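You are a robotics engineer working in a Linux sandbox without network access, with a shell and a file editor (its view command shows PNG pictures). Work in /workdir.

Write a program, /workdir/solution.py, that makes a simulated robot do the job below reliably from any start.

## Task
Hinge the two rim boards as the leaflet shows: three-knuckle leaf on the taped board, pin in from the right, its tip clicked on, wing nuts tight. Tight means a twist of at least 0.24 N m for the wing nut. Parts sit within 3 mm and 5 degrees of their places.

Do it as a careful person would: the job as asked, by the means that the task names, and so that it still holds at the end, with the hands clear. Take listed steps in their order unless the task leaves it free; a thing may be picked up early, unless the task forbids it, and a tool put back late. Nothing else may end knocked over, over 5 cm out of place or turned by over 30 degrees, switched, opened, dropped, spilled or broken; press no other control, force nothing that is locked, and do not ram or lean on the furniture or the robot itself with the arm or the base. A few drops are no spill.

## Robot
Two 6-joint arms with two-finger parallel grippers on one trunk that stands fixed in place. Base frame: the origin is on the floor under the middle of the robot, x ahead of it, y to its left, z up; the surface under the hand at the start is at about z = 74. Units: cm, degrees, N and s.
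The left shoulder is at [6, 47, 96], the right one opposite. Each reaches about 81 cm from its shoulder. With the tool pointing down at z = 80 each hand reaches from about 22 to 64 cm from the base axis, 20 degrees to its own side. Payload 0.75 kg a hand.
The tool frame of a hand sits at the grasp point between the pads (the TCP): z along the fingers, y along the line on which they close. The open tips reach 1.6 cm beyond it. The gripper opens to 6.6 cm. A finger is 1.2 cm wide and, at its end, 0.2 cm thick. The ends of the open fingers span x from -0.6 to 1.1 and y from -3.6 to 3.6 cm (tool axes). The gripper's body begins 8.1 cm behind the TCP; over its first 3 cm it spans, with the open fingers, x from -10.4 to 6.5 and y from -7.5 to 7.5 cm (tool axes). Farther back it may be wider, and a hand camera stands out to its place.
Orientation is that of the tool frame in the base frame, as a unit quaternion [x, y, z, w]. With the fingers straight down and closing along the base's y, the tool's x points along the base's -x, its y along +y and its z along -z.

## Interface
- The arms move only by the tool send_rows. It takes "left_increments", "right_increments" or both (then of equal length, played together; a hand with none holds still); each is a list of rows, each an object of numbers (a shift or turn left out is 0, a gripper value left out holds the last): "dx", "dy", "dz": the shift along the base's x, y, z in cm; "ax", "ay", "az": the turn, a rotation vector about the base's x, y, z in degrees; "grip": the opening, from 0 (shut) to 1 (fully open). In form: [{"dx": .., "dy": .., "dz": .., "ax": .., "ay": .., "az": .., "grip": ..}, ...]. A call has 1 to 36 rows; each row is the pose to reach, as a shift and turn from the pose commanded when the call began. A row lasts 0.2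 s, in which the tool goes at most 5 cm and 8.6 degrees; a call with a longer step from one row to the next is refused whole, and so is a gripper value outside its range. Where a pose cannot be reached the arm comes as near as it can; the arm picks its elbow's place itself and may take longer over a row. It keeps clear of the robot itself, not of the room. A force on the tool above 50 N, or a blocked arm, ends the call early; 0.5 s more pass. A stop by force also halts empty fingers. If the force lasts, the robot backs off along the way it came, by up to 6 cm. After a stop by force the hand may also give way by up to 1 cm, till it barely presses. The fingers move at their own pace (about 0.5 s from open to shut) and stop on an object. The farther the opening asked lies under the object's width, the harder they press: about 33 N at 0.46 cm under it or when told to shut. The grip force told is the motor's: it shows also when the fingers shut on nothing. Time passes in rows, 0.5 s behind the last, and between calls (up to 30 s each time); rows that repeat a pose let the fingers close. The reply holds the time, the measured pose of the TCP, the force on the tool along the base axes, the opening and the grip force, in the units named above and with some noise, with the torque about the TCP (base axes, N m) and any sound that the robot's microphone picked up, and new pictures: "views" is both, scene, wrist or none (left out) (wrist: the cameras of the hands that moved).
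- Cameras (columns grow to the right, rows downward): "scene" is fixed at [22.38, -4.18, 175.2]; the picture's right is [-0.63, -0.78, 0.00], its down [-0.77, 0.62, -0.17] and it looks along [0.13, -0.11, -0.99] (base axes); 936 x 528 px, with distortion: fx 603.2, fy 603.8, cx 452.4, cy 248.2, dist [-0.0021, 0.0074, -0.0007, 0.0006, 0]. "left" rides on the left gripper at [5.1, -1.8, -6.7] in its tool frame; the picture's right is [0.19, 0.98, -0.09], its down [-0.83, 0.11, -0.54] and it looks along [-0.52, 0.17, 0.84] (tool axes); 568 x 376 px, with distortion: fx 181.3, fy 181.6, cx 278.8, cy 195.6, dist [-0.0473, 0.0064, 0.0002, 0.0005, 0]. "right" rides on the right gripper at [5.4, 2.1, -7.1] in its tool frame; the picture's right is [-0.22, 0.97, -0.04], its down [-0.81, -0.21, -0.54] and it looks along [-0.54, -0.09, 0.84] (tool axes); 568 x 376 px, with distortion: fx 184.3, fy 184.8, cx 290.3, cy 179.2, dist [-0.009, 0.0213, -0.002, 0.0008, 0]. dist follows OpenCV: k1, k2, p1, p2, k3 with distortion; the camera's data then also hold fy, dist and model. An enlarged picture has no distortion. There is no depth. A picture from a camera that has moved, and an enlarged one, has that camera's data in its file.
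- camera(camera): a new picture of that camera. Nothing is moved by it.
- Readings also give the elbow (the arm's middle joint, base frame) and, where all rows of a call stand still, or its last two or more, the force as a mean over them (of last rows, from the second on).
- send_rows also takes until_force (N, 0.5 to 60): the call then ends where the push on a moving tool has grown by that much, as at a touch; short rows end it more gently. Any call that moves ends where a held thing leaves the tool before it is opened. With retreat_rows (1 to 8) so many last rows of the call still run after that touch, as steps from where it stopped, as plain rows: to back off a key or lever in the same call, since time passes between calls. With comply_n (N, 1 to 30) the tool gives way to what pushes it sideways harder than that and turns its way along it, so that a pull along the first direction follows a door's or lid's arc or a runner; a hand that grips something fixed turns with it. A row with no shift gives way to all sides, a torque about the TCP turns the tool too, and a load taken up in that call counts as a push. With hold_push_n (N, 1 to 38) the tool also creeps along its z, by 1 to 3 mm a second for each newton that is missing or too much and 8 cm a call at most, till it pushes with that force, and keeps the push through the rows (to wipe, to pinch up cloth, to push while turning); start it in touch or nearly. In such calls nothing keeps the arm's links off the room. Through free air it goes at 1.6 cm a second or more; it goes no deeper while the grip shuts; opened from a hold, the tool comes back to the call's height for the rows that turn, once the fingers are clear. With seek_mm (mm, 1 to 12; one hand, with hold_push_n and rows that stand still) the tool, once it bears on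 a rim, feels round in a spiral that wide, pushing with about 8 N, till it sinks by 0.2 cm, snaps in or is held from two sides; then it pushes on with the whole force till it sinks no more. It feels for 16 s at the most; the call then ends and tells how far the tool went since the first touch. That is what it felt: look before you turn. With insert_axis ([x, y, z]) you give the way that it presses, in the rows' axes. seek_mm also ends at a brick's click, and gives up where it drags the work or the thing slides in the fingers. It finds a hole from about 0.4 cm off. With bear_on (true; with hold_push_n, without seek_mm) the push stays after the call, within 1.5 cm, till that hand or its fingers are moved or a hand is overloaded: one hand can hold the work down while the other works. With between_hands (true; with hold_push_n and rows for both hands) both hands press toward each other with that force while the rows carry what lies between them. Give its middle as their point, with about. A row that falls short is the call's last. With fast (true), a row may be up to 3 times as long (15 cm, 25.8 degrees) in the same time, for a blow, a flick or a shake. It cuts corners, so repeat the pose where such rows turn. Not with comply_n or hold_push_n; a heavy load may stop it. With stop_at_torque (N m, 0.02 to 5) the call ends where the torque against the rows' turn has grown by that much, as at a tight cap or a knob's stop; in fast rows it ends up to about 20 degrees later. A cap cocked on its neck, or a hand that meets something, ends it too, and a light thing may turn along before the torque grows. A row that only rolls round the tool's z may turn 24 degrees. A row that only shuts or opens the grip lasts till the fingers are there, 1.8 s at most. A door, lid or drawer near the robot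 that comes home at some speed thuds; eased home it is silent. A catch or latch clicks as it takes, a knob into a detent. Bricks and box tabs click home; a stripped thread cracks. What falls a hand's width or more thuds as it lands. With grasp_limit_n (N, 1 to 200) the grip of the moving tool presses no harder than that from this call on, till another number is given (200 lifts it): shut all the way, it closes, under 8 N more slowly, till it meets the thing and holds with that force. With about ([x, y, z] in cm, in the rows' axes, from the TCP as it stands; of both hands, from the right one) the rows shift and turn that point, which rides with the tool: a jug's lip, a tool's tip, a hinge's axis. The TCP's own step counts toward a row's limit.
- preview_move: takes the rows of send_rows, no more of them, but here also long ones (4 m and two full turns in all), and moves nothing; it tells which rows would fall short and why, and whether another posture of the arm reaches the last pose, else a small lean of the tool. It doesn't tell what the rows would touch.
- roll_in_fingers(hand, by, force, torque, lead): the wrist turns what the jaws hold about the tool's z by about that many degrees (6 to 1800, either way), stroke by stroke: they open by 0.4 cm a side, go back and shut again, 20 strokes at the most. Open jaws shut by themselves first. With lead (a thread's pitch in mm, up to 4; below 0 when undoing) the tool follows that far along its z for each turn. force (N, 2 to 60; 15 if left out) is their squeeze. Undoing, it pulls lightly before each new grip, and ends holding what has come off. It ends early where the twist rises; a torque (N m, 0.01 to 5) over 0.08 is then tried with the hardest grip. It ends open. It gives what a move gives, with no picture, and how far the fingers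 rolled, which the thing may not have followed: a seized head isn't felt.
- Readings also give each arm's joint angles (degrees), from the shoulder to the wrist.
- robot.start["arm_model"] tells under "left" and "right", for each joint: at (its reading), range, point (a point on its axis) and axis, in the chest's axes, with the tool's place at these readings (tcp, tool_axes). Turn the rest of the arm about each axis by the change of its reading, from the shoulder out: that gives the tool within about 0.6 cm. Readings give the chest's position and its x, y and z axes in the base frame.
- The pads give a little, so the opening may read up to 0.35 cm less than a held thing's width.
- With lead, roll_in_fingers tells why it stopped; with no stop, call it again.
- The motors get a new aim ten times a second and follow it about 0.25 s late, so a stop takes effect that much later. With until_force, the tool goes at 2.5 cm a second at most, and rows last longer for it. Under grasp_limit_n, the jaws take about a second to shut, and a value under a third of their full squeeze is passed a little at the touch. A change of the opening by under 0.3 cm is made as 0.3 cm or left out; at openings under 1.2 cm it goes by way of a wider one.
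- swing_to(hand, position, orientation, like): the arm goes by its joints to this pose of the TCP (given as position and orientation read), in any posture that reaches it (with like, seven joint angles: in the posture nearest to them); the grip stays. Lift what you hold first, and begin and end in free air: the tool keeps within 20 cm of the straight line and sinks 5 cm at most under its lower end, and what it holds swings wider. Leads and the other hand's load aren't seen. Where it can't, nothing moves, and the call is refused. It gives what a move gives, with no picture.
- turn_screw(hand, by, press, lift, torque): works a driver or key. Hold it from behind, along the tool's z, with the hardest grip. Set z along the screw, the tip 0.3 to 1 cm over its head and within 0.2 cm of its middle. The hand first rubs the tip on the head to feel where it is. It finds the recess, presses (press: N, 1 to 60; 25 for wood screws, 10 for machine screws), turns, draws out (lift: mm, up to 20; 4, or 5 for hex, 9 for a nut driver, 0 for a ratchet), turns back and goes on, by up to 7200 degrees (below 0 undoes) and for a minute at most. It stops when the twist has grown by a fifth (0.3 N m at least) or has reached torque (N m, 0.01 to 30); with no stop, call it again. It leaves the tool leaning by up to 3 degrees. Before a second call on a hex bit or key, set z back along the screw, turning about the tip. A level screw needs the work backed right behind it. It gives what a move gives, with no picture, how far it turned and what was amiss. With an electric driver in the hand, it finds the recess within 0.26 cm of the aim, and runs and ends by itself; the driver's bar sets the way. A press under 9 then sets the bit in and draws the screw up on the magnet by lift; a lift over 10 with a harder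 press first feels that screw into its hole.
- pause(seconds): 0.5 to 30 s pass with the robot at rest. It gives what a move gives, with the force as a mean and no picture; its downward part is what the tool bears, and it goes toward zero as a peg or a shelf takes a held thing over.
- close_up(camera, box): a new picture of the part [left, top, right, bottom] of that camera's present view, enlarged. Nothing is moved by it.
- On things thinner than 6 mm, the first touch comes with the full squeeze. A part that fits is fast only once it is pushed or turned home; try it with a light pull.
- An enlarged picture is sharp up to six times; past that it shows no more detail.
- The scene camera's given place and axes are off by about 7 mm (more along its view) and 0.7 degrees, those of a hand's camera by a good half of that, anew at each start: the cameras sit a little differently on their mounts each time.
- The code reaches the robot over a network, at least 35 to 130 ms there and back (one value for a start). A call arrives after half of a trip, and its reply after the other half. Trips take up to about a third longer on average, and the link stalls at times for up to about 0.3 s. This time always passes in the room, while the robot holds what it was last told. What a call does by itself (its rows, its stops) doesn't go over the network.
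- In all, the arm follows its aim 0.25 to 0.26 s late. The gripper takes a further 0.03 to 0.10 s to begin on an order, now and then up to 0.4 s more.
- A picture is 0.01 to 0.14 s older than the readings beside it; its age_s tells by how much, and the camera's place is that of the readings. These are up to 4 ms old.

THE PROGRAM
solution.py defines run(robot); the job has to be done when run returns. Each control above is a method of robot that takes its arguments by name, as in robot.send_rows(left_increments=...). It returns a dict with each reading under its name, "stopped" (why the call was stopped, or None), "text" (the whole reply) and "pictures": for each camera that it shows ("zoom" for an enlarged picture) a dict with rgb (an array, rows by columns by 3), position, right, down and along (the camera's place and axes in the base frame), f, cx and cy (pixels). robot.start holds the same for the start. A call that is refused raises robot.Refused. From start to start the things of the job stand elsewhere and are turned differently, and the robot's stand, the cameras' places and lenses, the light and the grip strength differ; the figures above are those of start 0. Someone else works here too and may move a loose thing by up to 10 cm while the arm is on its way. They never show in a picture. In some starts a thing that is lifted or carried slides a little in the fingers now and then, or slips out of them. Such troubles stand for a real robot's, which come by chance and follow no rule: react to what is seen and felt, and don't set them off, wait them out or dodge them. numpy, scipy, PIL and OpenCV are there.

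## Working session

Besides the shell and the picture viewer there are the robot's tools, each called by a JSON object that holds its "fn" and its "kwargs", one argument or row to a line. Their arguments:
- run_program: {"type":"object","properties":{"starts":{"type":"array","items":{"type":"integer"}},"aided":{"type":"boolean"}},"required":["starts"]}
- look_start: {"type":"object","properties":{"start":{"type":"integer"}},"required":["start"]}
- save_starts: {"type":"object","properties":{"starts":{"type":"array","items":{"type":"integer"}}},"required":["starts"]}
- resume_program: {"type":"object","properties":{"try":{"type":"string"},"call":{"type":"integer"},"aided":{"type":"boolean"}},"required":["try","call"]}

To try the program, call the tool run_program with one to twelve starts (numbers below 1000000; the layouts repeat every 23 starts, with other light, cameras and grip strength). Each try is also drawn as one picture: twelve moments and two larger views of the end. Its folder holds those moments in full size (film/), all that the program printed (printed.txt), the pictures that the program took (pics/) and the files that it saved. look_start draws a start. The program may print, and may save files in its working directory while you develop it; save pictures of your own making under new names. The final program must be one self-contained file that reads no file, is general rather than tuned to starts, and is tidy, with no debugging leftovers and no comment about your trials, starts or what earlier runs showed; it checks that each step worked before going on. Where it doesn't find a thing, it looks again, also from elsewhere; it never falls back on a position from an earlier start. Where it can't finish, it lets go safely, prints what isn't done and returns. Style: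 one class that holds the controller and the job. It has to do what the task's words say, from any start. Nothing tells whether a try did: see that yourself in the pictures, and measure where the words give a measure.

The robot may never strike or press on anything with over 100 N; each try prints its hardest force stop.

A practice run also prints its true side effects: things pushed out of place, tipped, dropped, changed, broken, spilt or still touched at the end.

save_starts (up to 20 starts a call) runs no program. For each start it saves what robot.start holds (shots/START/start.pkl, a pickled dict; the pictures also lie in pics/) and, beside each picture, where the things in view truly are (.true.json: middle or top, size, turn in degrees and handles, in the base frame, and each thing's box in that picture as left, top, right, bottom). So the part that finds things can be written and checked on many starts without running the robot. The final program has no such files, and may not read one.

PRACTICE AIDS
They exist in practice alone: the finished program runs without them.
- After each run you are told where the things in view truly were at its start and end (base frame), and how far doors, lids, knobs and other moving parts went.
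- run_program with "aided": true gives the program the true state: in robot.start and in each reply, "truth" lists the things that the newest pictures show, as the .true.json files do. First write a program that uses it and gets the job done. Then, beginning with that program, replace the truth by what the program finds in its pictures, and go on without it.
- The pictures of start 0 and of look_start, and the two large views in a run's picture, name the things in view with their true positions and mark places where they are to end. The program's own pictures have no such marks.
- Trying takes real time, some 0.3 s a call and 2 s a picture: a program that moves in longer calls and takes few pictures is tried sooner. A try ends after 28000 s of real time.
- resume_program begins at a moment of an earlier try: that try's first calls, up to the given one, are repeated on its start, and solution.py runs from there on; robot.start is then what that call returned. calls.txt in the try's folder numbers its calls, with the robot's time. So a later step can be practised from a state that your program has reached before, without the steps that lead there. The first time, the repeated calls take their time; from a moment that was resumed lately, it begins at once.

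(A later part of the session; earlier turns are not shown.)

```bash
cd /workdir && cat src/50_find.py src/60_plan.py
```

```text
    def align_scene(self):
        """Correct the scene camera's place, so that it agrees with the hands about the boards."""
        for arm in self.arms:
            self.park(arm)
        view, seen, _, support = self.sight_board(None, True)
        if support > 0.45:
            seen = self.refit([view], self.shapes["board"], shift(*seen[:3, 3])
                              @ turn(z=heading(seen[:, 0])), [1, 1, 1, 0.01, 0.01, 1])[0]
            self.scene_pose = self.board @ inv(seen) @ self.scene_pose
        self.table = self.board[2, 3] - BOARD[2] * self.size

    # ------------------------------------------------------------ finding the parts

    def middle(self, kind, pose):
        corners = corners_of(self.shapes[kind])
        return apply(pose, (corners.min(axis=0) + corners.max(axis=0)) / 2)

    def over_board(self, spot, margin):
        return (np.abs(apply(inv(self.board), spot)) < BOARD * self.size + margin)[:2].all()

    def like_table(self, rgb):
        light = np.log((rgb.sum(axis=-1) + 10) / (self.table_colour.sum() + 10))
        alike = norm(hue(rgb) - hue(self.table_colour), axis=-1) < 0.16 + 0.12 * np.abs(light)
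        return alike & (light < 0.55) & (light > -0.9)

    def map_table(self, views, hidden_cells):
        """Mark the cells in which pictures by one camera show the bare table."""
        grid = GRID + UP * self.table
        x, y, _ = np.moveaxis(apply(inv(self.board), grid), 2, 0)
        around = (x > -19) & (x < 9) & (np.abs(y) < 20) & ((np.abs(y) > 9) | (x < -12))
        tops = [(image, covered & ~hidden_cells)
                for image, covered in (from_above(view, grid, CELL) for view in views)]
        colours = [image[covered & around] for image, covered in tops]
        if sum(map(len, colours)):
            self.table_colour = np.median(np.vstack(colours), axis=0)
            for image, covered in tops:
                self.bare |= covered & self.like_table(image) & (norm(edge_field(image), axis=2) < 0.3)

    def likeness(self, view, kind, pose):
        """How well the colour within an outline suits the part, from -1 to 1."""
        colour = colour_of(view, self.shapes[kind], pose)
        brassy = (-hue(colour).sum() - 0.9) / 0.4
        dark = (110 - colour.mean()) / 30
        return np.clip({"pin": brassy, "tip": brassy, "nut": -brassy}.get(kind, min(dark, -brassy)), -1, 1)

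    def candidates(self, view, kind, spot, radius, keep):
        """Places near a spot where a part may lie, by its outline and its colours."""
        step, cell, lifts = {"nut": (12, 0.12, [0]), "tip": (15, 0.12, [0]),
                             "pin": (4, 0.2, [0.7, 0])}.get(kind, (6, 0.22, [1.8, 0]))
        found, back = [], inv(self.board)
        levels = [self.table + lift for lift in lifts]
        if (self.loose or self.fitted) and self.over_board(spot, radius / 2):
            levels.append(self.board[2, 3] + 0.1)
        for level, stance in product(levels, stances(kind, self.size)):
            poses = [shift(*spot[:2], level) @ turn(z=yaw) @ stance for yaw in range(0, 360, step)]
            for score, pose in search(view, self.shapes[kind], poses, radius, cell, keep):
                middle, aloft = self.middle(kind, pose), level > self.board[2, 3]
                (x, y, _), = seen = apply(back, [middle])
                covered = hidden(seen, (back @ view.pose)[:3, 3], self.shapes["board"].solids[:1], 0)[0]
                if covered or aloft != self.over_board(middle, 0) or not -30 < x < 13 + 7 * (abs(y) > 12):
                    continue
                merit = self.likeness(view, kind, pose)
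                if kind in ("pin", "tip"):
                    alone = lookup(self.bare, ring(2.3, 0) + apply(pose, (0, 0, -0.9))).mean()
                    merit = min(merit, 2 * alone - 0.7 * (kind == "tip"))
                found.append(SimpleNamespace(kind=kind, pose=pose, score=score + 0.15 * merit))
        return sorted(found, key=lambda part: -part.score)

    def survey(self):
        """Map the table anew with all three cameras, and look for the parts that are missing."""
        for arm in self.arms:
            self.park(arm)
        shots = [(self.photo(None, spot, 18), spot)
                 for spot in box((36, 60), (-40, -16, 8, 32), [self.table])]
        shade = [self.shaded(arm, self.joints(arm), GRID + UP * self.table) for arm in self.arms]
        self.bare[:] = False
        self.map_table([view for view, _ in shots], shade[0] | shade[1])
        for arm in self.arms:
            views = []
            for x, y in ((3, 24), (-15, 19), (-17, 2), (0, 8)):
                spot = apply(self.board, (x, arm.side * y, 0))[:2] + self.random.uniform(-2, 2, 2)
                spot = np.r_[spot, self.table]
                if self.look_at(arm, spot, 17):
                    views.append(self.photo(arm, spot, 16))
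                    shots.append((views[-1], spot))
            self.map_table(views, np.False_)
            self.park(arm)
        missing = {kind: count - sum(part.kind == kind for part in self.loose + self.fitted)
                   for kind, (count, _) in KIT.items()}
        found = {kind: [part for view, spot in shots for part in self.candidates(view, kind, spot, 13, 10)]
                 for kind in KIT if missing[kind] > 0}
        for kind, parts in found.items():
            for part, (ghost, spot) in product(parts, self.ghosts):
                near = norm((spot - self.middle(kind, part.pose))[:2]) < (1 if kind in ("nut", "tip") else 3)
                part.score -= 0.12 * (ghost == kind and near)
            for part in sorted(parts, key=lambda part: -part.score):
                if missing[kind] and part.score > KIT[kind][1] and not self.explained(part):
                    self.loose.append(part)
                    missing[kind] -= 1
        log('SURVEY', [(p.kind, round(float(p.score), 2), *self.middle(p.kind, p.pose)[:2].round().tolist()) for p in self.loose])  # DEV
        self.chart()

    def explained(self, part):
        """Whether a candidate is where another part lies; small ones may lie on the leaves."""
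        middle, small = self.middle(part.kind, part.pose), part.kind in ("nut", "tip")
        outlines = (apply(other.pose, corners_of(self.shapes[other.kind]))
                    for other in self.loose + self.fitted[2 * small:])
        return any(lookup(grown(footprint(points), 0.4), middle) for points in outlines)

    def chart(self, without=None, leeway=0.0):
        """Heights that the fingers must clear, and the wider ones for the hand and for travel.

        Whatever is not bare table counts as clutter, the taller the farther behind the boards.
        Round the part that is left out, leeway makes these guesses less cautious.
        """
        clutter = ~self.bare
        heights = np.full(clutter.shape, self.table, np.float32)
        things = self.loose + self.fitted + [SimpleNamespace(kind=kind, pose=self.board)
                                             for kind in ("board", "brackets")]
        for thing in things:
            shape = self.shapes[thing.kind]
            clutter &= ~grown(footprint(apply(thing.pose, corners_of(shape))),
                              1.4 + leeway * (thing is without))
            for body in shape.solids if thing is not without else ():
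                heights = np.maximum(heights, roof(thing.pose, *body))
        clutter = grown(~grown(~clutter, 0.6), 0.6)
        bold = leeway and leeway * (norm(GRID[..., :2] - without.pose[:2, 3], axis=2) < 16)
        behind = apply(inv(self.board), GRID)[..., 0] - 11 - 2 * bold
        self.heights = np.maximum(heights, np.float32(self.table + 2.0 * clutter))
        tall = np.float32(self.table + clutter * (3.2 - 0.5 * bold + np.clip(2 * behind, 0, 13)))
        self.ceiling = grown(np.maximum(heights, tall), 1.6) + 0.9

    def find(self, kind):
        for attempt in range(4):
            known = [part for part in self.loose if part.kind == kind]
            if known:
                return known[0]
            if attempt == 1:
                self.ghosts = []
            if attempt < 3:
                self.survey()
        raise RuntimeError(f"no loose {NAMES[kind]} was found")

    def forget(self, part):
        self.loose = [other for other in self.loose if other is not part]

    def note_rest(self, part):
        """A leaf or pin that lay above the table leaves its rest there, which may look like the table."""
        lowest = apply(part.pose, corners_of(self.shapes[part.kind]))[:, 2].min()
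        if part.kind not in ("nut", "tip") and lowest > self.table + 0.3:
            distance = norm((GRID - self.middle(part.kind, part.pose))[..., :2], axis=2)
            self.rests |= distance < (4 if part.kind == "pin" else 6)

    def viewpoints(self, arm, spot, distances):
        """Poses in which a hand's camera sees a spot, their costs, and the rays to the camera."""
        bearing = heading(spot - arm.shoulder)
        poses = np.array([pointing(spot, bearing + swing, tilt, roll) @ shift(-x * distance, 0, -distance)
                          for swing, tilt, roll, x, distance in product(
                              (0, -25, 25), range(0, 61, 10), range(-150, 181, 30), (0, 0.3), distances)])
        rays = apply(poses, [arm.mount[:3, 3]])[:, 0] - spot
        return poses, self.pose_costs(arm, poses, OPEN, UP), rays

    def look_at(self, arm, spot, distance):
        """Point an open hand at a spot, so that its camera sees it from above."""
        poses, costs, rays = self.viewpoints(arm, spot, [distance])
        costs += 3 * norm(rays[:, :2], axis=1) / np.abs(rays[:, 2]) + self.random.uniform(0, 0.5, len(costs))
        if np.isinf(costs.min()):
            return False
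        self.park(self.other(arm))
        return self.travel(arm, poses[costs.argmin()], grip=OPEN)

    def sight(self, arm, part, radius):
        """Measure where a loose part lies, looking up to radius from where it was."""
        extent = norm(np.ptp(corners_of(self.shapes[part.kind]), axis=0)) / 2
        view = self.photo(arm, self.middle(part.kind, part.pose), extent + radius + 0.5)
        support, pose = self.recognise(view, part, radius)
        log('sight', part.kind, support, gap(part.pose, pose), 'h', pose[2, 3] - self.table, pose[2, :3], self.likeness(view, part.kind, pose)); show(view, [(self.shapes[part.kind], pose)], part.kind)  # DEV
        if support > 0.55:
            part.pose, part.rolled = self.resting(part.kind, pose, view), abs(pose[2, 1]) > 0.12
        return support > 0.55

    def recognise(self, view, part, radius):
        """The best fit of a part near its last pose, level or else leaning: support and pose."""
        kind, shape = part.kind, self.shapes[part.kind]

        def rated(guess, *settings):
            pose, _, support = self.refit([view], shape, guess, *settings)
            if kind == "pin":
                head = self.refit([view], self.shapes["tip"], pose, [0.05] * 6, (4, 3))[2]
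                support = np.sqrt(support * head)
            return support, spun_like(kind, pose, part.pose)

        guesses = [part.pose] + [pose for _, pose in search(view, shape, [
            nudged(part.pose, np.r_[0, 0, 0, 0, 0, yaw]) for yaw in (0, -4, 4)], radius, 0.1)]
        guesses += [other.pose for other
                    in self.candidates(view, kind, self.middle(kind, part.pose), radius, 2)[:3]]
        guesses += [guess @ shift(z=-CAP_LENGTH * self.size) @ turn(x=180) for guess in guesses
                    if kind == "tip" and abs(guess[2, 2]) < 0.5]
        variants = {"nut": (turn(z=-18), turn(z=18)), "pin": (shift(z=-0.3), shift(z=0.3))}.get(kind, ())
        fits = [rated(guess @ variant, [0.3, 0.3, 0.3, 3, 3, 8])
                for guess in guesses for variant in (turn(), *variants)]
        centre = shift(*self.middle(kind, turn()))
        for attempt in range(48):
            fits.sort(key=lambda fit: -fit[0])
            if fits[0][0] > 0.78:
                break
            lean = self.random.normal(0, [0.15, 0.15, 0.3, 14, 14, 5])
            guess = nudged(fits[attempt % 2][1] @ centre, lean) @ inv(centre)
            support, pose = rated(guess, [0.5, 0.5, 0.5, 10, 10, 10], (24, 16, 10, 6, 4, 3, 3))
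            if -0.5 < apply(pose, corners_of(shape))[:, 2].min() - self.table < 5.5:
                fits.append((support - 0.05, pose))
        return max(fits, key=lambda fit: fit[0])

    def resting(self, kind, pose, view):
        """A seen pose set down on the surface under it, along the line of sight.

        A nut that has rolled on to a wing is taken nearly level, one finger down at that wing.
        """
        if kind not in ("nut", "tip"):
            return pose
        lowest = apply(pose, corners_of(self.shapes[kind]))[:, 2].min()
        ray = pose[:3, 3] - view.pose[:3, 3]
        above = lowest - (self.board[2, 3] if self.over_board(pose[:3, 3], 0) else self.table)
        if -1.5 < above < 0.45:
            pose = shift(*ray * (np.clip(0.3 * above, -0.05, 1) - above) / ray[2]) @ pose
        if abs(pose[2, 2]) < 0.7:
            pose = pose @ turn(z=0.7 * wrapped(heading(pose[2, :2]), 180))
        return pose

    # ------------------------------------------------------------ planning

    def pose_costs(self, arm, poses, widths, away, stretch=0.0):
        """How awkward tool poses are, if the hand comes from away; infinite if impossible."""
        costs = np.full(poses.shape[:-2], np.inf)
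        live = poses[..., 2, 2] < -0.3
        poses, widths = poses[live], np.broadcast_to(widths, live.shape)[live]
        q, q_away = (inverse(arm.shoulder, shift(*offset) @ poses) - arm.errors[:6]
                     for offset in ((0, 0, 0), away))
        room = np.minimum(joint_room(q), joint_room(q_away)) + stretch
        reached = (room > 0) & (np.abs(q - q_away).max(axis=1) < 70)
        live[live] = reached
        poses = poses[reached]
        fingers, body = (apply(poses, points) for points in hand_points(widths[reached]))
        touch = (fingers[..., 2] - lookup(self.heights, fingers)).min(axis=1)
        clear = (body[..., 2] - lookup(self.ceiling, body)).min(axis=1)
        costs[live] = np.where((touch > -0.06) & (clear > 0), 8 / (room[reached] + 3)
                               + 0.5 / (np.abs(clear) + 0.5) + 2 * (1 + poses[:, 2, 2]), np.inf)
        return costs

    def grip_costs(self, kind, places, away, margin, stretch=0.0):
        """For each place of a part, arm and grip: the least cost, and which spin has it."""
        grips = grips_for(kind, self.size)
        poses = places[:, None, None] @ spins(kind)[:, None] @ grips.poses
        widths = np.minimum(grips.widths + margin, OPEN)
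        costs = np.stack([self.pose_costs(arm, poses, widths, away, stretch) for arm in self.arms], axis=1)
        return costs.min(axis=2) + grips.costs / 2, costs.argmin(axis=2)

    def stops(self, part):
        """Free places where a part can be put down to be taken anew."""
        x, y, _ = np.moveaxis(apply(inv(self.board), GRID), 2, 0)
        free = (self.heights < self.table + 0.1) & (x > -21) & (x < 8) & (y > -23) & (y < 26)
        room = cv2.distanceTransform(np.uint8(free & ~self.rests), cv2.DIST_L2, 5) * CELL
        ease = np.minimum(room, 6) - 10 * cv2.blur(np.float32(~self.bare), (31, 31)) - 99 * (room < 2.6)
        spots = []
        for wish in ((34, 0), (36, -14), (36, 14), (30, -24), (44, -20), (40, 0), (42, 20)):
            merit = ease - 0.25 * norm(GRID[..., :2] - wish, axis=2)
            for spot in spots:
                merit -= 99 * (norm(GRID[..., :2] - spot[:2], axis=2) < 4)
            if merit.max() > -50:
                spots.append(GRID.reshape(-1, 3)[merit.argmax()] + UP * self.table)
        if part.kind.startswith("leaf"):
            spots.append(apply(part.pose, (2.2 * self.size, 0, 0)))
        places = np.array([shift(*spot) @ turn(z=yaw) @ stance for spot in spots
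                           for stance in stances(part.kind, self.size)[:1 + (part.kind == "nut")]
                           for yaw in range(0, 360, 15)]).reshape(-1, 4, 4)
        if part.kind == "nut":
            places = np.vstack([places, [self.board @ shift(-8 * self.size, y) @ turn(z=yaw)
                                         for y in (-3, 3) for yaw in range(0, 360, 15)]])
        corners = corners_of(self.shapes[part.kind])
        hull = box(*np.linspace(corners.min(axis=0), corners.max(axis=0), 7).T)
        points = apply(places, hull)
        under = lookup(grown(self.heights, 0.6), points).max(axis=1)
        return places[under < np.maximum(points[..., 2].min(axis=1), self.table) + 0.5]

    def plan(self, part, seats, away, penalty, doubt, leeway):
        """The first move of the cheapest way to a seat, directly or by putting the part down.

        doubt is how much chance may add to a grip's cost, so that one that failed gives way;
        leeway narrows the margins that are kept to other things and to the joints' limits.
        """
        kind, grips = part.kind, grips_for(part.kind, self.size)
        self.chart(part, leeway)
        (here,), (spin,) = self.grip_costs(kind, part.pose[None], 3 * UP, 0.7, 1.4 * leeway)
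        here += self.random.uniform(0, doubt, here.shape)
        if kind == "nut" and part.rolled:
            here += 25 * (1 + (part.pose @ grips.poses)[:, 2, 2])
        final = self.grip_costs(kind, shift(z=0.1 * leeway) @ seats, away, 0.4)[0].min(axis=0)
        final += [[penalty(arm, grip) for grip in grips.poses] for arm in self.arms]
        total, drops = (here + final)[None], [None]
        if total.min() > REGRIP:
            stops = self.stops(part)
            retake = self.grip_costs(kind, stops, 3 * UP, 1.4)[0]
            rocks = np.array([0, -10, 10, -20, 20, -28, 28] if kind in ("nut", "tip") else [0, 0])
            falls = np.array([0, 0.8]) if kind.startswith("leaf") else 0 * rocks
            drops = np.array([stops @ turn(y=rock) for rock in rocks])
            lowest = apply(drops, corners_of(self.shapes[kind]))[..., 2].min(axis=-1)
            drops[..., 2, 3] += lowest[0] - lowest + falls[:, None]
            leave = np.array([self.grip_costs(kind, places, 3 * UP, 1.4)[0] + REGRIP + extra
                              for places, extra in zip(drops, (rocks / 20) ** 2 + 3 * falls)])
            rest = final
            for _ in range(3):
                onward = leave + (retake + rest).min(axis=(1, 2))[:, None, None]
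                rest = np.minimum(final, onward.min(axis=(0, 1), initial=np.inf))
            total = np.concatenate([total, here + onward.reshape(-1, *here.shape)])
            drops = [None, *drops.reshape(-1, 4, 4)]
        stop, hand, grip = np.unravel_index(total.argmin(), total.shape)
        move = SimpleNamespace(cost=total.min(), arm=self.arms[hand], width=grips.widths[grip],
                               grip=spins(kind)[spin[hand, grip]] @ grips.poses[grip], stop=None)
        if stop:
            places = drops[stop] @ spins(kind)
            opening = min(move.width + 1.4, OPEN)
            move.stop = places[self.pose_costs(move.arm, places @ move.grip, opening, 3 * UP).argmin()]
        return move
```

```bash
cd /workdir && cat src/40_base.py
```

```text
# ---------------------------------------------------------------- the job


class StageHinge:
    """The controller of the two arms and the job they do."""

    def __init__(self, robot):
        self.robot = robot
        self.state = robot.start
        self.lenses = robot.start["pictures"]
        self.scene_pose = make_view(self.lenses["scene"]).pose
        self.arms = [self.make_arm(hand) for hand in HANDS]
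        self.left, self.right = self.arms
        self.board = self.table = self.table_colour = None
        self.loose, self.fitted, self.ghosts, self.heard = [], [], [], ""
        self.bare, self.rests = np.zeros((2, *GRID.shape[:2]), bool)
        self.heights = self.ceiling = np.full(GRID.shape[:2], 85.0, np.float32)
        self.random = np.random.default_rng(0)
        self.done = 0
        self.resize(1.0)

    def make_arm(self, hand):
        start = self.robot.start
        arm = SimpleNamespace(name=hand, aim=None, errors=np.zeros(9), load=None, parked=False)
        arm.side = 1 if hand == "left" else -1
        arm.shoulder = np.add(start["chest position"], start["arm_model"][hand]["point"][1])
        arm.told_mount = inv(self.reading(arm)) @ make_view(self.lenses[hand]).pose
        arm.mount = arm.told_mount
        arm.drag = np.zeros((2, 6))
        arm.fingers_seen = arm.bearing = None
        return arm

    def resize(self, size):
        self.size = size
        self.shapes = {"board": board_shape(size), "leaf3": leaf_shape(size, 3),
                       "leaf2": leaf_shape(size, 2), "pin": pin_shape(size),
                       "tip": tip_shape(size), "nut": nut_shape(size),
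                       "brackets": brackets_shape(size)}

    # ------------------------------------------------------------ where the hands are

    def reading(self, arm):
        pose = shift(*self.state[arm.name + "_position"])
        pose[:3, :3] = Rotation.from_quat(self.state[arm.name + "_orientation"]).as_matrix()
        return pose

    def joints(self, arm):
        return inverse(arm.shoulder, self.reading(arm))

    def width(self, arm):
        return self.state[arm.name + "_gripper_width"]

    @staticmethod
    def joint_errors(arm, q, errors):
        """True minus read joint angles: fixed offsets, and sag under the links' weight."""
        pose, slope = forward(arm.shoulder, q), np.zeros(6)
        for joint, sag in zip((1, 3, 4), errors[6:]):
            lower = forward(arm.shoulder, q + np.eye(6)[joint])[2, 3] - pose[2, 3]
            slope[joint] = -sag * lower
        return errors[:6] + slope

    def true_pose(self, arm, q):
        return forward(arm.shoulder, q + self.joint_errors(arm, q, arm.errors))

    def tool(self, arm):
        return self.true_pose(arm, self.joints(arm))

    def solve(self, arm, pose):
        """The joint readings at which the tool truly has this pose."""
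        q = inverse(arm.shoulder, pose)
        if np.isnan(q).any():
            raise RuntimeError(f"the {arm.name} hand does not reach that far")
        return q - self.joint_errors(arm, q - arm.errors[:6], arm.errors)

    # ------------------------------------------------------------ motion

    @staticmethod
    def lags(arm, q):
        """Joint readings minus commands at rest, after a rising and after a falling command."""
        lean, droop = np.radians([q[1], q[1] + q[2] - 90])
        lever = 6 * np.cos(lean) + 30 * np.sin(lean) + 18 * np.cos(droop) + 1
        return arm.drag + [[-0.1, 0.017 * lever - 0.4, 0.15, 0, 0, 0],
                           [0.1, 0.053 * lever + 0.6, 0.75, 0, 0, 0]]

    def take_aim(self, arm):
        """Make the commanded pose known again, by commanding the arm to stay where it is."""
        if arm.aim is None:
            aim = self.joints(arm) - self.lags(arm, self.joints(arm)).mean(axis=0)
            pose = forward(arm.shoulder, aim)
            self.state = self.robot.swing_to(
                hand=arm.name, position=pose[:3, 3].tolist(),
                orientation=Rotation.from_matrix(pose[:3, :3]).as_quat().tolist())
            arm.aim = aim

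    def play(self, moves, grip=None, **options):
        """Play (arm, joint commands) pairs together, a row for each command; False if cut short."""
        for first in range(0, len(moves[0][1]), 36):
            rows = {}
            for arm, path in moves:
                start = forward(arm.shoulder, arm.aim)
                changes = [gap(start, forward(arm.shoulder, q)) for q in path[first:first + 36]]
                extra = {} if grip is None else {"grip": float(np.clip(grip / OPEN, 0, 1))}
                rows[arm.name + "_increments"] = [
                    dict(zip(("dx", "dy", "dz", "ax", "ay", "az"), change.tolist()), **extra)
                    for change in changes]
            self.state = self.robot.send_rows(**rows, **options)
            self.heard += self.state["text"].partition("heard:")[2]
            whole = not self.state["stopped"] and "out of reach" not in self.state["text"]
            for arm, path in moves:
                arm.aim, arm.parked = path[first:first + 36][-1], False
            if not whole:
                self.left.aim = self.right.aim = None
                return False
        return True

    def commands(self, arm, route, pace):
        """Commands that take the joints along a route, each joint led by its lag."""
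        self.take_aim(arm)
        q, aim, path = self.joints(arm), arm.aim, []
        anchor, sense = q, np.zeros(6)
        for goal in route:
            going = np.abs(goal - anchor) > 0.1
            sense = np.where(going, np.sign(goal - anchor), sense)
            anchor = np.where(going, goal, anchor)
            rising, falling = self.lags(arm, goal)
            lag = (rising + falling + sense * (rising - falling)) / 2
            if np.abs(q - lag - aim).max() > 0.7:
                path += self.steps(arm, aim, q - lag, 1.0)
                aim = q - lag
            path += self.steps(arm, aim, goal - lag, pace)
            q, aim = goal, goal - lag
        return path

    @staticmethod
    def steps(arm, start, end, pace):
        """Evenly spaced joint commands, each within pace times the longest row."""
        rates = [jacobian(arm.shoulder, start + t * (end - start)) @ (end - start)
                 for t in (0, 0.5, 1)]
        rows = max(max(norm(rate[:3]) / 4.5, norm(rate[3:]) / 7.8) for rate in rates)
        return list(np.linspace(start, end, int(rows / pace) + 2)[1:])

    def follow(self, arm, route, pace=1.0, **options):
        path = self.commands(arm, route, pace)
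        return self.play([(arm, path + path[-1:] * 2)], **options)

    def glide(self, arm, goal, pace=0.4, **options):
        """Move the tool along a straight line."""
        start = self.tool(arm)
        change = gap(start, goal)
        count = int(max(norm(change[:3]) / 4.4, norm(change[3:]) / 7.6) / pace) + 1
        route = [self.solve(arm, nudged(start, change * (i + 1) / count)) for i in range(count)]
        return self.follow(arm, route, pace, **options)

    @staticmethod
    def shifted(arm, by):
        """The command moved without a turn: the arm follows small turns less finely."""
        return inverse(arm.shoulder, shift(*by) @ forward(arm.shoulder, arm.aim))

    def recentred(self, arm, point, aside):
        """The command at which waist and elbow shift a point of the tool sideways."""
        q, step = self.joints(arm), np.zeros(6)
        slopes = jacobian(arm.shoulder, q + arm.errors[:6], point)[:3, :3]
        step[:3] = np.linalg.solve(slopes, aside).clip(-0.7, 0.7) * [0.6, 0, 0.6]
        slack = q - arm.aim - np.where(step > 0, *self.lags(arm, q))
        return arm.aim + step + slack * (slack * step > 0) * np.minimum(1, np.abs(step) / 0.15)

    def sink(self, arm, target, point, within, depth):
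        """Ease a point of the tool down to a target and on by depth, unless it touches first.

        The point is kept within so much of the plumb line. Gives its last height.
        """
        self.take_aim(arm)
        least, pressed, corrections = np.inf, 0.0, 0
        while True:
            miss = target - apply(self.tool(arm), point)
            height, aside = -miss[2], miss * [1, 1, 0]
            pressed = max(0.0, pressed - 2 * max(0.0, least - height))
            least, spare = min(least, height), max(0.0, height - 0.35)
            log('  creep sink', height, aside[:2], pressed, (self.joints(arm) - arm.aim)[:3])  # DEV
            leeway = within + 0.025 * (height < 0.15) + 0.2 * spare
            if height + depth < 0.06:
                return height
            if height > 0 and norm(aside) > leeway and corrections < 16:
                aim = self.recentred(arm, point, aside)
                corrections += 1 if height > 0.15 else 3
            elif pressed < (0.55 if height < 0.17 else 1.2):
                ahead = min(height + depth, 0.12 + 0.3 * spare, 0.3)
                aim, pressed = self.shifted(arm, -ahead * UP), pressed + ahead
            else:
                return height
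            if not self.play([(arm, [aim])]):
                return (apply(self.tool(arm), point) - target)[2]

    def creep(self, arm, target, point, way, guided=0.0, step=0.15, give=0.55):
        """Ease a point of the tool along a line to a target; gives how far it falls short.

        The aim is corrected sideways after every step, except over the last stretch, on
        which the parts guide each other. The way ends early where it is blocked.
        """
        self.take_aim(arm)
        least, pressed, waited = np.inf, 0.0, 0
        while True:
            miss = target - apply(self.tool(arm), point)
            short = miss @ way
            aside = (miss - short * way) * (short > guided)
            pressed = max(0.0, pressed - 2 * max(0.0, least - short))
            least = min(least, short)
            log('  creep', short, miss - short * way, pressed)  # DEV
            if short < 0.04 or pressed > give:
                return short
            waited = waited + 1 if norm(aside) > 0.06 and waited < 3 else 0
            ahead = 0.03 if waited else min(step, short + 0.02)
            pressed += ahead
            aim = self.shifted(arm, ahead * way + 0.6 * aside.clip(-0.25, 0.25))
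            if not self.play([(arm, [aim])]):
                return (target - apply(self.tool(arm), point)) @ way

    def grip(self, arm, width, **options):
        self.take_aim(arm)
        self.play([(arm, [arm.aim] * 3)], grip=width, **options)
        return self.width(arm)

    def travel(self, arm, goal, **options):
        """Go by the joints to a pose, lifting the hand and its load over what is in the way."""
        start, end = self.joints(arm), self.solve(arm, goal)
        route = np.array([start] + self.steps(arm, start, end, 0.6 if arm.load else 0.85))
        points = np.vstack(hand_points(self.width(arm)))
        if arm.load:
            points = np.vstack([points, apply(arm.load.hold, corners_of(self.shapes[arm.load.kind]))])
        spots = apply(np.array([self.true_pose(arm, q) for q in route]), points)
        lever = np.radians(norm((spots - arm.shoulder)[..., :2], axis=-1))
        need = ((lookup(self.ceiling, spots) - spots[..., 2]) / lever).max(axis=1).clip(0, 20)
        lift = np.minimum(np.maximum.accumulate(need), np.maximum.accumulate(need[::-1])[::-1])
        route = np.vstack([route - np.outer(lift, SHOULDER), end])
        if not self.follow(arm, route, **options):
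            return False
        last, q = end - route[-3:-1][int(lift[-1] > 0)], self.joints(arm)
        surprise = q - arm.aim - self.lags(arm, q)
        arm.drag += 0.2 * np.clip(surprise, -0.6, 0.6) * [last > 0.5, last < -0.5]
        if max(-surprise[0, :3].min(), surprise[1, :3].max()) > 0.9:
            log('NOTE aim off', arm.name, q - arm.aim)  # DEV
            arm.aim = None
        return True

    def other(self, arm):
        return self.right if arm is self.left else self.left

    def shaded(self, arm, q, points):
        """Which points an arm in this posture hides from the scene camera."""
        eye = self.scene_pose[:3, 3]
        centres, radii = arm_balls(arm.shoulder, q)
        along = (points - eye) @ (centres - eye).T / norm(points - eye, axis=-1, keepdims=True)
        return ((along > 0) & (norm(centres - eye, axis=1) ** 2 - along ** 2 < radii ** 2)).any(-1)

    def park(self, arm):
        """Fold an arm away, to where it hides the least of the table."""
        if not arm.parked:
            self.withdraw(arm)
            table = box(range(28, 68, 3), range(-36, 36, 3), [75])
            poses = [shift(*arm.shoulder) @ turn(z=-arm.side * bearing) @ pointing((21, 0, z), 0, 0)
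                     for z in (2, -5) for bearing in (0, 20, 40, 55)]
            self.travel(arm, min(poses, key=lambda pose: self.shaded(
                arm, inverse(arm.shoulder, pose), table).sum()))
            arm.parked = True

    # ------------------------------------------------------------ pictures

    def photo(self, arm, target, radius):
        """An enlarged picture round a point, by an arm's camera or (None) the scene camera."""
        name = arm.name if arm else "scene"
        lens = self.lenses[name]
        x, y, z = apply(inv(self.tool(arm) @ arm.mount if arm else self.scene_pose), target)
        size, z = np.array(lens["rgb"].shape[1::-1]), max(z, 1.0)
        bend = 1 + lens.get("dist", [0])[0] * min(1.5, (x * x + y * y) / (z * z))
        half = size * np.clip(radius * lens["f"] / z / size[1], 1 / 12, 0.45)
        middle = np.array([lens["cx"], lens["cy"]]) + lens["f"] * bend * np.array([x, y]) / z
        middle = np.clip(middle, half, size - half - 1)
        reply = self.robot.close_up(camera=name, box=np.r_[middle - half, middle + half].tolist())
        view = make_view(reply["pictures"]["zoom"])
        view.pose = self.tool(arm) @ arm.mount if arm else self.scene_pose
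        for other in self.arms:
            view.blockers.append((finger_shape(self.width(other)),
                                  inv(view.pose) @ self.tool(other), 0.08))
        return view

    @staticmethod
    def refit(views, shape, pose, spread, reaches=(16, 10, 6, 4, 3, 3), count=300):
        """A shape's pose fitted to pictures: the pose, its covariance and its support."""
        items = [(view, shape, lambda x, back=inv(view.pose): back @ nudged(pose, x), count)
                 for view in views]
        change, covariance, support = fit_edges(items, spread, reaches)
        return nudged(pose, change), covariance, support.mean()

    # ------------------------------------------------------------ calibration

    def spot_board(self, arm):
        """Look for the blue tape, and for the outline of the boards round it."""
        top = 77.5
        view = self.photo(arm, (50, 0, top), 45)
        red, green, blue = np.moveaxis(cv2.GaussianBlur(view.rgb, (0, 0), 1), 2, 0)
        mask = np.uint8((blue > 1.1 * red + 4) & (green > 0.95 * red))
        _, _, stats, centres = cv2.connectedComponentsWithStats(mask)
        for index in 1 + np.argsort(-stats[1:, cv2.CC_STAT_AREA])[:3]:
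            ray = view.pose[:3, :3] @ np.r_[(centres[index] - view.centre) / view.f, 1]
            tape = view.pose[:3, 3] + ray * (top - view.pose[2, 3]) / ray[2]
            if stats[index, cv2.CC_STAT_AREA] < 25 or norm(tape[:2]) > 90:
                continue
            near = self.photo(arm, tape - (8, 0, 0), 16)
            poses = [shift(*tape) @ shift(-8) @ turn(z=yaw) for yaw in range(-60, 61, 3)]
            _, pose, size = max(((*hit, size) for size in np.arange(0.9, 1.15, 0.03)
                                 for hit in search(near, board_shape(size), poses, 9, 0.3)),
                                key=lambda hit: hit[0], default=(0, poses[0], 1))
            change, _, support = fit_edges(
                [(near, board_shape(size), lambda x: inv(near.pose) @ nudged(pose, x)
                  @ np.diag([1 + x[6]] * 3 + [1]), 500)], [1, 1, 0.2, 2, 2, 3, 0.02])
            if support[0] > 0.55:
                pose = nudged(pose, change)
                self.board = shift(*pose[:3, 3]) @ turn(z=heading(pose[:, 0]))
                self.resize(size * (1 + change[6]))
                return True
        return False

    def find_board(self):
        for arm in self.arms:
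            self.park(arm)
        if self.spot_board(None):
            return
        for arm in self.arms:
            self.travel(arm, pointing((38, arm.side * 12, 108), 0, 10))
            if self.spot_board(arm):
                return
            self.park(arm)
        raise RuntimeError("the boards were not found")

    def sight_board(self, arm, rough):
        """The boards' pose as this arm's camera sees it now, with covariance and support."""
        shape = self.shapes["board"]
        view = self.photo(arm, self.board[:3, 3], 14)
        guesses = [self.board]
        if rough:
            poses = [self.board @ turn(z=yaw) for yaw in (0, -3, 3, -6, 6, -9, 9)]
            guesses += [pose for lift in (0, -1.5, 1.5) for _, pose
                        in search(view, shape, shift(z=lift) @ poses, 5, 0.35, keep=2)]
        fits = [self.refit([view], shape, guess, [1, 1, 1, 3, 3, 3], reaches, 600)
                for guess in guesses
                for reaches in ((40, 25, 16, 10, 6, 4, 3, 3), (14, 10, 6, 4, 3, 3))]
        return view, *max(fits, key=lambda fit: fit[2])

    def calibrate(self):
        """Find the joints' errors, the cameras' places and the kit's size from board views."""
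        sights, guess = [], (self.board, self.size)
        for arm in self.arms:
            self.park(self.other(arm))
            views = []
            for back, side, height, swing, tilt, roll in (
                    (14, 0, 17, 0, 8, 0), (10, 0, 12, 0, 15, 0), (4, 0, 12, 20, 32, 30),
                    (2, 0, 12, 0, 30, 100), (0, 0, 9, 0, 35, 160), (0, 0, 9, 25, 38, 180),
                    (20, 12, 12, -35, 5, 0), (20, -12, 12, 35, 5, 0), (4, 0, 12, -20, 32, -30),
                    (2, 0, 12, 0, 30, -100), (0, 0, 9, -25, 38, 180), (2, 0, 18, 0, 35, -160)):
                bearing = heading(self.board[:3, 3] - arm.shoulder)
                spot = self.board[:3, 3] + apply(turn(z=bearing), (-back, side, height))
                pose = pointing(spot, bearing + swing, tilt, roll)
                while norm(apply(pose, (0, 0, -HAND)) - arm.shoulder) > 58:
                    pose = shift(*apply(turn(z=bearing), (-1, 0, 0))) @ pose
                if joint_room(self.solve(arm, pose)) < 0:
                    continue
                self.travel(arm, pose)
                view, seen, covariance, support = self.sight_board(arm, len(views) < 4)
                if support > 0.6:
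                    views.append(view)
                    covariance = 4 * covariance + np.diag([0.03] * 3 + [0.12] * 3) ** 2
                    sights.append((arm, self.joints(arm), inv(view.pose) @ seen, self.size,
                                   inv(np.linalg.cholesky(covariance))))
                    self.adjust(sights, *guess)
            if len(views) < 5:
                raise RuntimeError(f"the {arm.name} camera does not see the boards")
            self.measure_fingers(arm)
            for _ in range(2):
                misfits = self.adjust(sights, *guess)
                sights = [sight for sight, misfit in zip(sights, misfits) if misfit < 6]
        self.sights = sights

    def measure_fingers(self, arm):
        """Find the fingertips in the hand camera's frame."""
        shots = []
        for width in (1.5, 4, OPEN):
            shape = finger_shape(self.grip(arm, width))
            view = self.photo(arm, apply(self.tool(arm), (0.5, 0, 0.5)), 1.2 + width / 3)
            view.blockers = []
            shots.append((view, shape))
        best = 0.5
        for mount in (shift(z=z) @ arm.mount for z in (0, -0.3, 0.3)):
            change, _, support = fit_edges(
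                [(*shot, lambda x: inv(nudged(mount, x)), 400) for shot in shots],
                [0.2] * 3 + [0.3] * 3, (45, 30, 20, 13, 8, 5, 3, 3))
            if support.mean() > best:
                best = support.mean()
                arm.fingers_seen = apply(inv(nudged(mount, change)), FINGER_END)

    def adjust(self, sights, board, size):
        """Fit the arms' errors and the boards' pose and size; gives each sight's misfit."""
        spread = np.r_[[0.7, 0.7, 0.7, 3, 3, 3, 0.3, 1, 1] * 2, [0.4] * 12, 2, 2, 1, 3, 0.02]

        def misfit(x):
            values = x * spread
            self.board = nudged(board, np.r_[values[30:33], 0, 0, values[33]])
            self.size = size + values[34]
            rows = [x]
            for index, arm in enumerate(self.arms):
                arm.errors = values[9 * index:][:9]
                arm.mount = nudged(arm.told_mount, values[18 + 6 * index:])
                if arm.fingers_seen is not None:
                    rows.append((apply(arm.mount, arm.fingers_seen) - FINGER_END) / 0.015)
            for arm, q, seen, assumed, weight in sights:
                seen = shift(*seen[:3, 3] * (self.size / assumed - 1)) @ seen
                row = weight @ gap(self.board, self.true_pose(arm, q) @ arm.mount @ seen)
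                rows.append(row / (1 + row @ row / 25) ** 0.25)
            return rows

        best = least_squares(lambda x: np.concatenate(misfit(x)), 0 * spread, method="lm", ftol=1e-4)
        rows = misfit(best.x)
        self.resize(self.size)
        return norm(rows[-len(sights):], axis=1)
```

```bash
cd /workdir && for d in runs/044_* runs/045_*; do python3 - $d <<'E'
import sys,re,numpy as np
d=sys.argv[1]
L=open(d+'/out.txt').read().splitlines()
out=[];fr=[];mx=[];cur=[]
def flush():
    global fr,mx
    if fr: out.append('fr %.2f±%.2f '%(np.median(fr),np.std(fr))+' '.join(mx))
    fr=[];mx=[]
for l in L:
    w=l.split()
    if 'fork' in w[:2]: flush(); out.append(' '.join(w[-2:]))
    if 'twist' in w[:2]: cur.append(float(w[-1]))
    if 'stroke' in w[:2]:
        if 'True' in w: fr.append(float(w[-1]))
        if cur: mx.append('%.2f/%d'%(max(cur),len(cur)))
        cur=[]
flush()
print(d[5:],'\n   '.join(a+' '+b for a,b in zip(out[::2],out[1::2])))
E
done; grep -h "sight nut" runs/045_*/out.txt | awk '{printf "%.2f/%.2f ", $4, $NF}'
```

```text
044_start0 right 0 fr 0.06±0.02 0.72/22
   right 0 fr 0.08±0.03 0.74/20
   right 0 fr 0.04±0.03 0.70/19
   right 0 fr 0.09±0.04 0.72/16
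044_start11 left 30 fr 0.08±0.05 0.56/24 0.77/6
   right 22 fr 0.04±0.04 0.71/15
   left 12 fr 0.04±0.02 0.73/18
   right 8 fr 0.03±0.03 0.73/19
044_start12 
044_start3 left 8 fr 0.04±0.03 0.74/5
   left 22 fr 0.04±0.02 0.56/24 0.61/24 0.51/24 0.51/24 0.74/6
   left 0 fr 0.06±0.03 0.71/4
   right 10 fr 0.03±0.03 0.49/24 0.79/8
044_start5 
044_start8 
045_start119 left 6 fr 0.04±0.03 0.74/16
   left 18 fr 0.04±0.05 0.73/23
   left 0 fr 0.03±0.02 0.58/16 0.73/8
   left 6 fr 0.07±0.03 0.74/17
045_start120 left 0 fr 0.05±0.02 0.72/18
   left 10 fr 0.04±0.02 0.51/8 0.71/13
   left 0 fr 0.05±0.03 0.71/18
   left 0 fr 0.06±0.02 0.73/21
045_start121 
045_start122 left 6 fr 0.06±0.03 0.54/11 0.71/8
   left 18 fr 0.17±0.05 0.75/16
   left 0 fr 0.06±0.03 0.60/13 0.74/8
045_start123 left 2 fr 0.04±0.02 0.70/24 0.72/15
   left 16 fr 0.04±0.03 0.73/14
   left 0 fr 0.04±0.05 0.71/17
   left 4 fr 0.04±0.03 0.74/22
045_start127 right 32 fr 0.06±0.04 0.46/24 0.47/24 0.60/24 0.15/24 0.71/13
   right 18 fr 0.02±0.03 0.68/19 0.71/18
   right 18 fr 0.04±0.04 0.61/24 0.70/24 0.73/4
   right 4 fr 0.01±0.04 0.60/9 0.65/24 0.75/3
045_start133 
045_start135 right 32 fr 0.06±0.05 0.28/24 0.36/24 0.15/24 0.13/24 0.69/24 0.30/24 0.59/24 0.32/24 0.87/3
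   right 20 fr 0.04±0.04 0.68/24 0.13/24 0.21/24 0.67/24 0.45/24 0.74/7
   right 18 fr 0.05±0.04 0.45/24 0.44/24 0.57/24 0.45/24 0.43/24 0.39/24 0.43/24 0.39/24 0.44/24 0.46/24 0.76/7
   right 6 fr 0.04±0.03 0.75/5
0.99/1.00 0.87/0.97 0.83/0.76 0.85/0.82 0.09/-1.00 0.07/-1.00 0.90/1.00 0.85/0.17 0.97/1.00 0.85/0.32 0.95/0.58 0.92/1.00 0.78/1.00 0.93/1.00 0.82/1.00 0.81/1.00 0.85/0.86 0.90/1.00 0.93/1.00 0.92/1.00 0.98/1.00 0.87/1.00 0.77/0.91 0.82/0.93 0.99/1.00 0.93/1.00 0.90/0.98 0.88/1.00 0.99/1.00 0.92/1.00 0.93/1.00 0.90/1.00 0.87/0.94 0.85/1.00 1.00/1.00 0.96/1.00 0.84/0.96 0.87/1.00 0.98/1.00 0.83/1.00 0.91/1.00 0.89/1.00 0.92/1.00 0.98/1.00 0.87/1.00 0.90/0.81 0.86/1.00 0.98/1.00 0.92/1.00 0.88/0.68 0.87/1.00 0.99/1.00 0.11/-0.21 0.07/-0.07 0.02/-0.15 0.91/1.00 0.89/1.00 0.81/1.00 0.08/-0.07 0.03/-0.16 0.95/1.00 0.92/1.00 0.79/1.00 0.94/1.00 0.78/1.00 0.87/1.00 0.83/1.00 0.89/1.00 0.89/1.00 0.95/1.00 0.91/1.00 0.92/1.00 0.97/1.00 0.97/1.00 0.85/0.83 0.95/0.72 0.42/1.00 0.30/1.00 0.32/1.00 0.34/0.31 0.56/0.61 0.52/0.35 0.61/0.44 0.28/-0.06 0.54/0.42 0.37/0.24 0.41/0.29 0.37/1.00 0.29/1.00 0.61/0.51 0.46/-0.04 0.56/0.43 0.54/0.43 0.53/0.53 0.50/0.38 0.31/-1.00 0.46/0.36 0.87/1.00 0.95/1.00 0.91/1.00 0.93/1.00 0.89/1.00 0.95/0.95 0.92/1.00 0.96/0.86 0.91/1.00 0.95/0.87 0.96/1.00 0.95/0.94 1.00/1.00 0.99/1.00 0.86/0.73 0.87/1.00 0.87/1.00 0.92/1.00 0.84/0.41 0.89/1.00 0.99/1.00 0.90/1.00 0.80/-0.47 0.90/0.13 0.90/1.00 0.87/1.00 0.83/0.76 0.92/1.00 1.00/1.00 0.96/1.00 0.74/1.00 0.78/1.00 0.99/1.00 0.97/1.00 0.91/1.00 0.96/1.00 0.80/1.00 0.96/1.00 0.76/1.00 0.94/1.00 0.97/1.00 0.98/1.00 0.81/1.00 0.76/1.00 0.99/1.00 1.00/1.00 0.72/1.00 0.77/1.00 0.90/1.00 0.96/1.00 0.79/1.00 0.82/1.00 0.95/1.00 0.92/1.00 0.82/1.00 0.97/1.00 0.76/1.00 0.87/1.00 0.99/1.00 0.90/1.00 0.79/1.00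 0.79/1.00 0.99/1.00 0.94/1.00 0.77/1.00 0.89/1.00 
```

```bash
cd /workdir && python3 - <<'E'
L=open('runs/045_start135/out.txt').read().splitlines()
cur=[];n=0
for l in L:
    w=l.split()
    if 'fork' in w[:2]: print(l); n=0
    if 'twist' in w[:2]: cur.append((float(w[-3]),float(w[-1])))
    if 'stroke' in w[:2]:
        if cur and n<6: print(round(cur[0][0]),round(cur[-1][0]),' '.join('%d'%(100*t) for _,t in cur[::2]),'|',' '.join(w[2:])); n+=1
        cur=[]
E
```

```text
#730 fork right 32
-59 -23 19 17 13 25 19 22 25 18 21 12 20 12 | 16 False -127 2805 [-0.05 -0.02 -0.02] 0.0 0.194
100 138 28 36 19 9 16 15 15 12 3 0 6 3 | 17 False -71 2983 [-0.1 0.11 0.13] 0.0 -0.017
8 45 10 14 14 6 4 5 6 -1 -8 -3 -2 7 | 18 False -126 3122 [-0.05 -0.05 -0.31] 0.0 0.007
-103 -65 3 6 0 -2 10 5 0 -1 -2 8 5 0 | 20 False -126 3401 [-0.11 -0.02 0.12] 0.0 -0.028
-104 -66 32 32 47 68 54 41 49 43 51 37 45 5 | 21 False -126 3429 [0.16 0.06 0.16] 0.0 0.096
-78 -41 23 26 17 17 7 29 21 17 -6 -2 7 -5 | 23 False -124 3730 [0.12 0.12 0.25] 0.0 -0.055
#1253 fork right 20
-72 -35 23 38 48 64 32 41 0 2 -2 0 1 -1 | 15 False -105 2703 [-0.08 0.25 0.1 ] 0.0 0.063
-56 -20 6 2 5 13 8 2 7 6 3 1 4 5 | 16 False -104 2755 [ 0.02 -0.11 -0.06] 0.0 0.095
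-57 -20 16 21 9 -1 -1 0 6 7 4 7 9 3 | 17 False -104 2807 [0.06 0.07 0.24] 0.0 0.042
-66 -28 29 38 38 8 16 46 54 30 33 0 2 6 | 18 False -103 2850 [-0. 0.1 0.01] 0.0 0.066
-57 -19 29 29 37 34 42 30 38 33 4 0 0 7 | 19 False -101 2900 [-0.04 0.02 -0. ] 0.0 0.064
-67 -59 34 48 59 73 | 20 False -101 2910 [-0.14 -0.06 -0.14] 0.0 0.736
#1638 fork right 18
90 128 31 29 29 28 32 33 29 28 29 24 22 11 | 14 False -44 2615 [-0.07 -0.13 -0.28] 0.0 0.19
-85 -49 13 25 44 42 29 27 29 31 28 35 27 32 | 15 False -132 2666 [-0.07 0.07 0.17] 0.0 0.368
-81 -45 23 34 55 34 35 33 39 40 34 32 42 44 | 16 False -122 2712 [ 0.03 -0.07 -0.06] 0.0 0.334
-79 -42 33 45 28 23 18 32 25 40 30 44 22 28 | 17 False -120 2758 [-0.06 -0.15 -0.25] 0.0 0.311
-76 -38 17 27 35 28 31 26 29 40 25 39 37 0 | 18 False -121 2809 [0.08 0.08 0.22] 0.0 0.047
-77 -40 19 18 34 8 5 -2 -2 6 2 5 10 -2 | 19 False -116 2853 [-0.06 -0.03 -0.11] 0.0 -0.007
#2154 fork right 6
139 143 37 59 74 | 14 False -50 2687 [-0.13 -0.13 -0.1 ] 0.0 0.747
```

```bash
cd /workdir && cat mk.sh && ls dev && cat dev/tail.py 2>/dev/null | head -80; grep CHECKPOINT runs/045_start135/out.txt
```

```text
#!/bin/bash
# development build: sources + wrapper + experiment read from stdin
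cd /workdir; cat src/*.py dev/wrap.py - > solution.py; python3 -m py_compile solution.py
D.npy
F.pkl
R.pkl
V.pkl
a.jpg
a.png
all.txt
b.jpg
boards.pkl
e1.py
ed.py
feas.py
fr.py
hyp.py
k0.py
k1.py
k2.py
lib.py
m.jpg
m0.jpg
m1.jpg
m2.jpg
m3.jpg
map.py
mont.py
pl.py
plot.py
rect.py
sights.py
sk.py
t1.pkl
t1.py
t10.py
t11.py
t12.py
t13.py
t14.py
t2.pkl
t2.py
t3.py
t4.py
t5.py
t6.py
t7.py
t8.py
t9.py
wrap.py
x_sink.py
#100 CHECKPOINT s0 t 250.5 real 331
#233 CHECKPOINT s1 t 456.7 real 485
#311 CHECKPOINT s2 t 588.4 real 579
#410 CHECKPOINT s3 t 702.4 real 670
#653 CHECKPOINT s4 t 1184.4 real 1100
#1128 CHECKPOINT s5 t 2078.5 real 2000
#1550 CHECKPOINT s6 t 2792.3 real 2630
#2076 CHECKPOINT s7 t 3612.1 real 3482
#2261 CHECKPOINT s8 t 4014.6 real 3784
```

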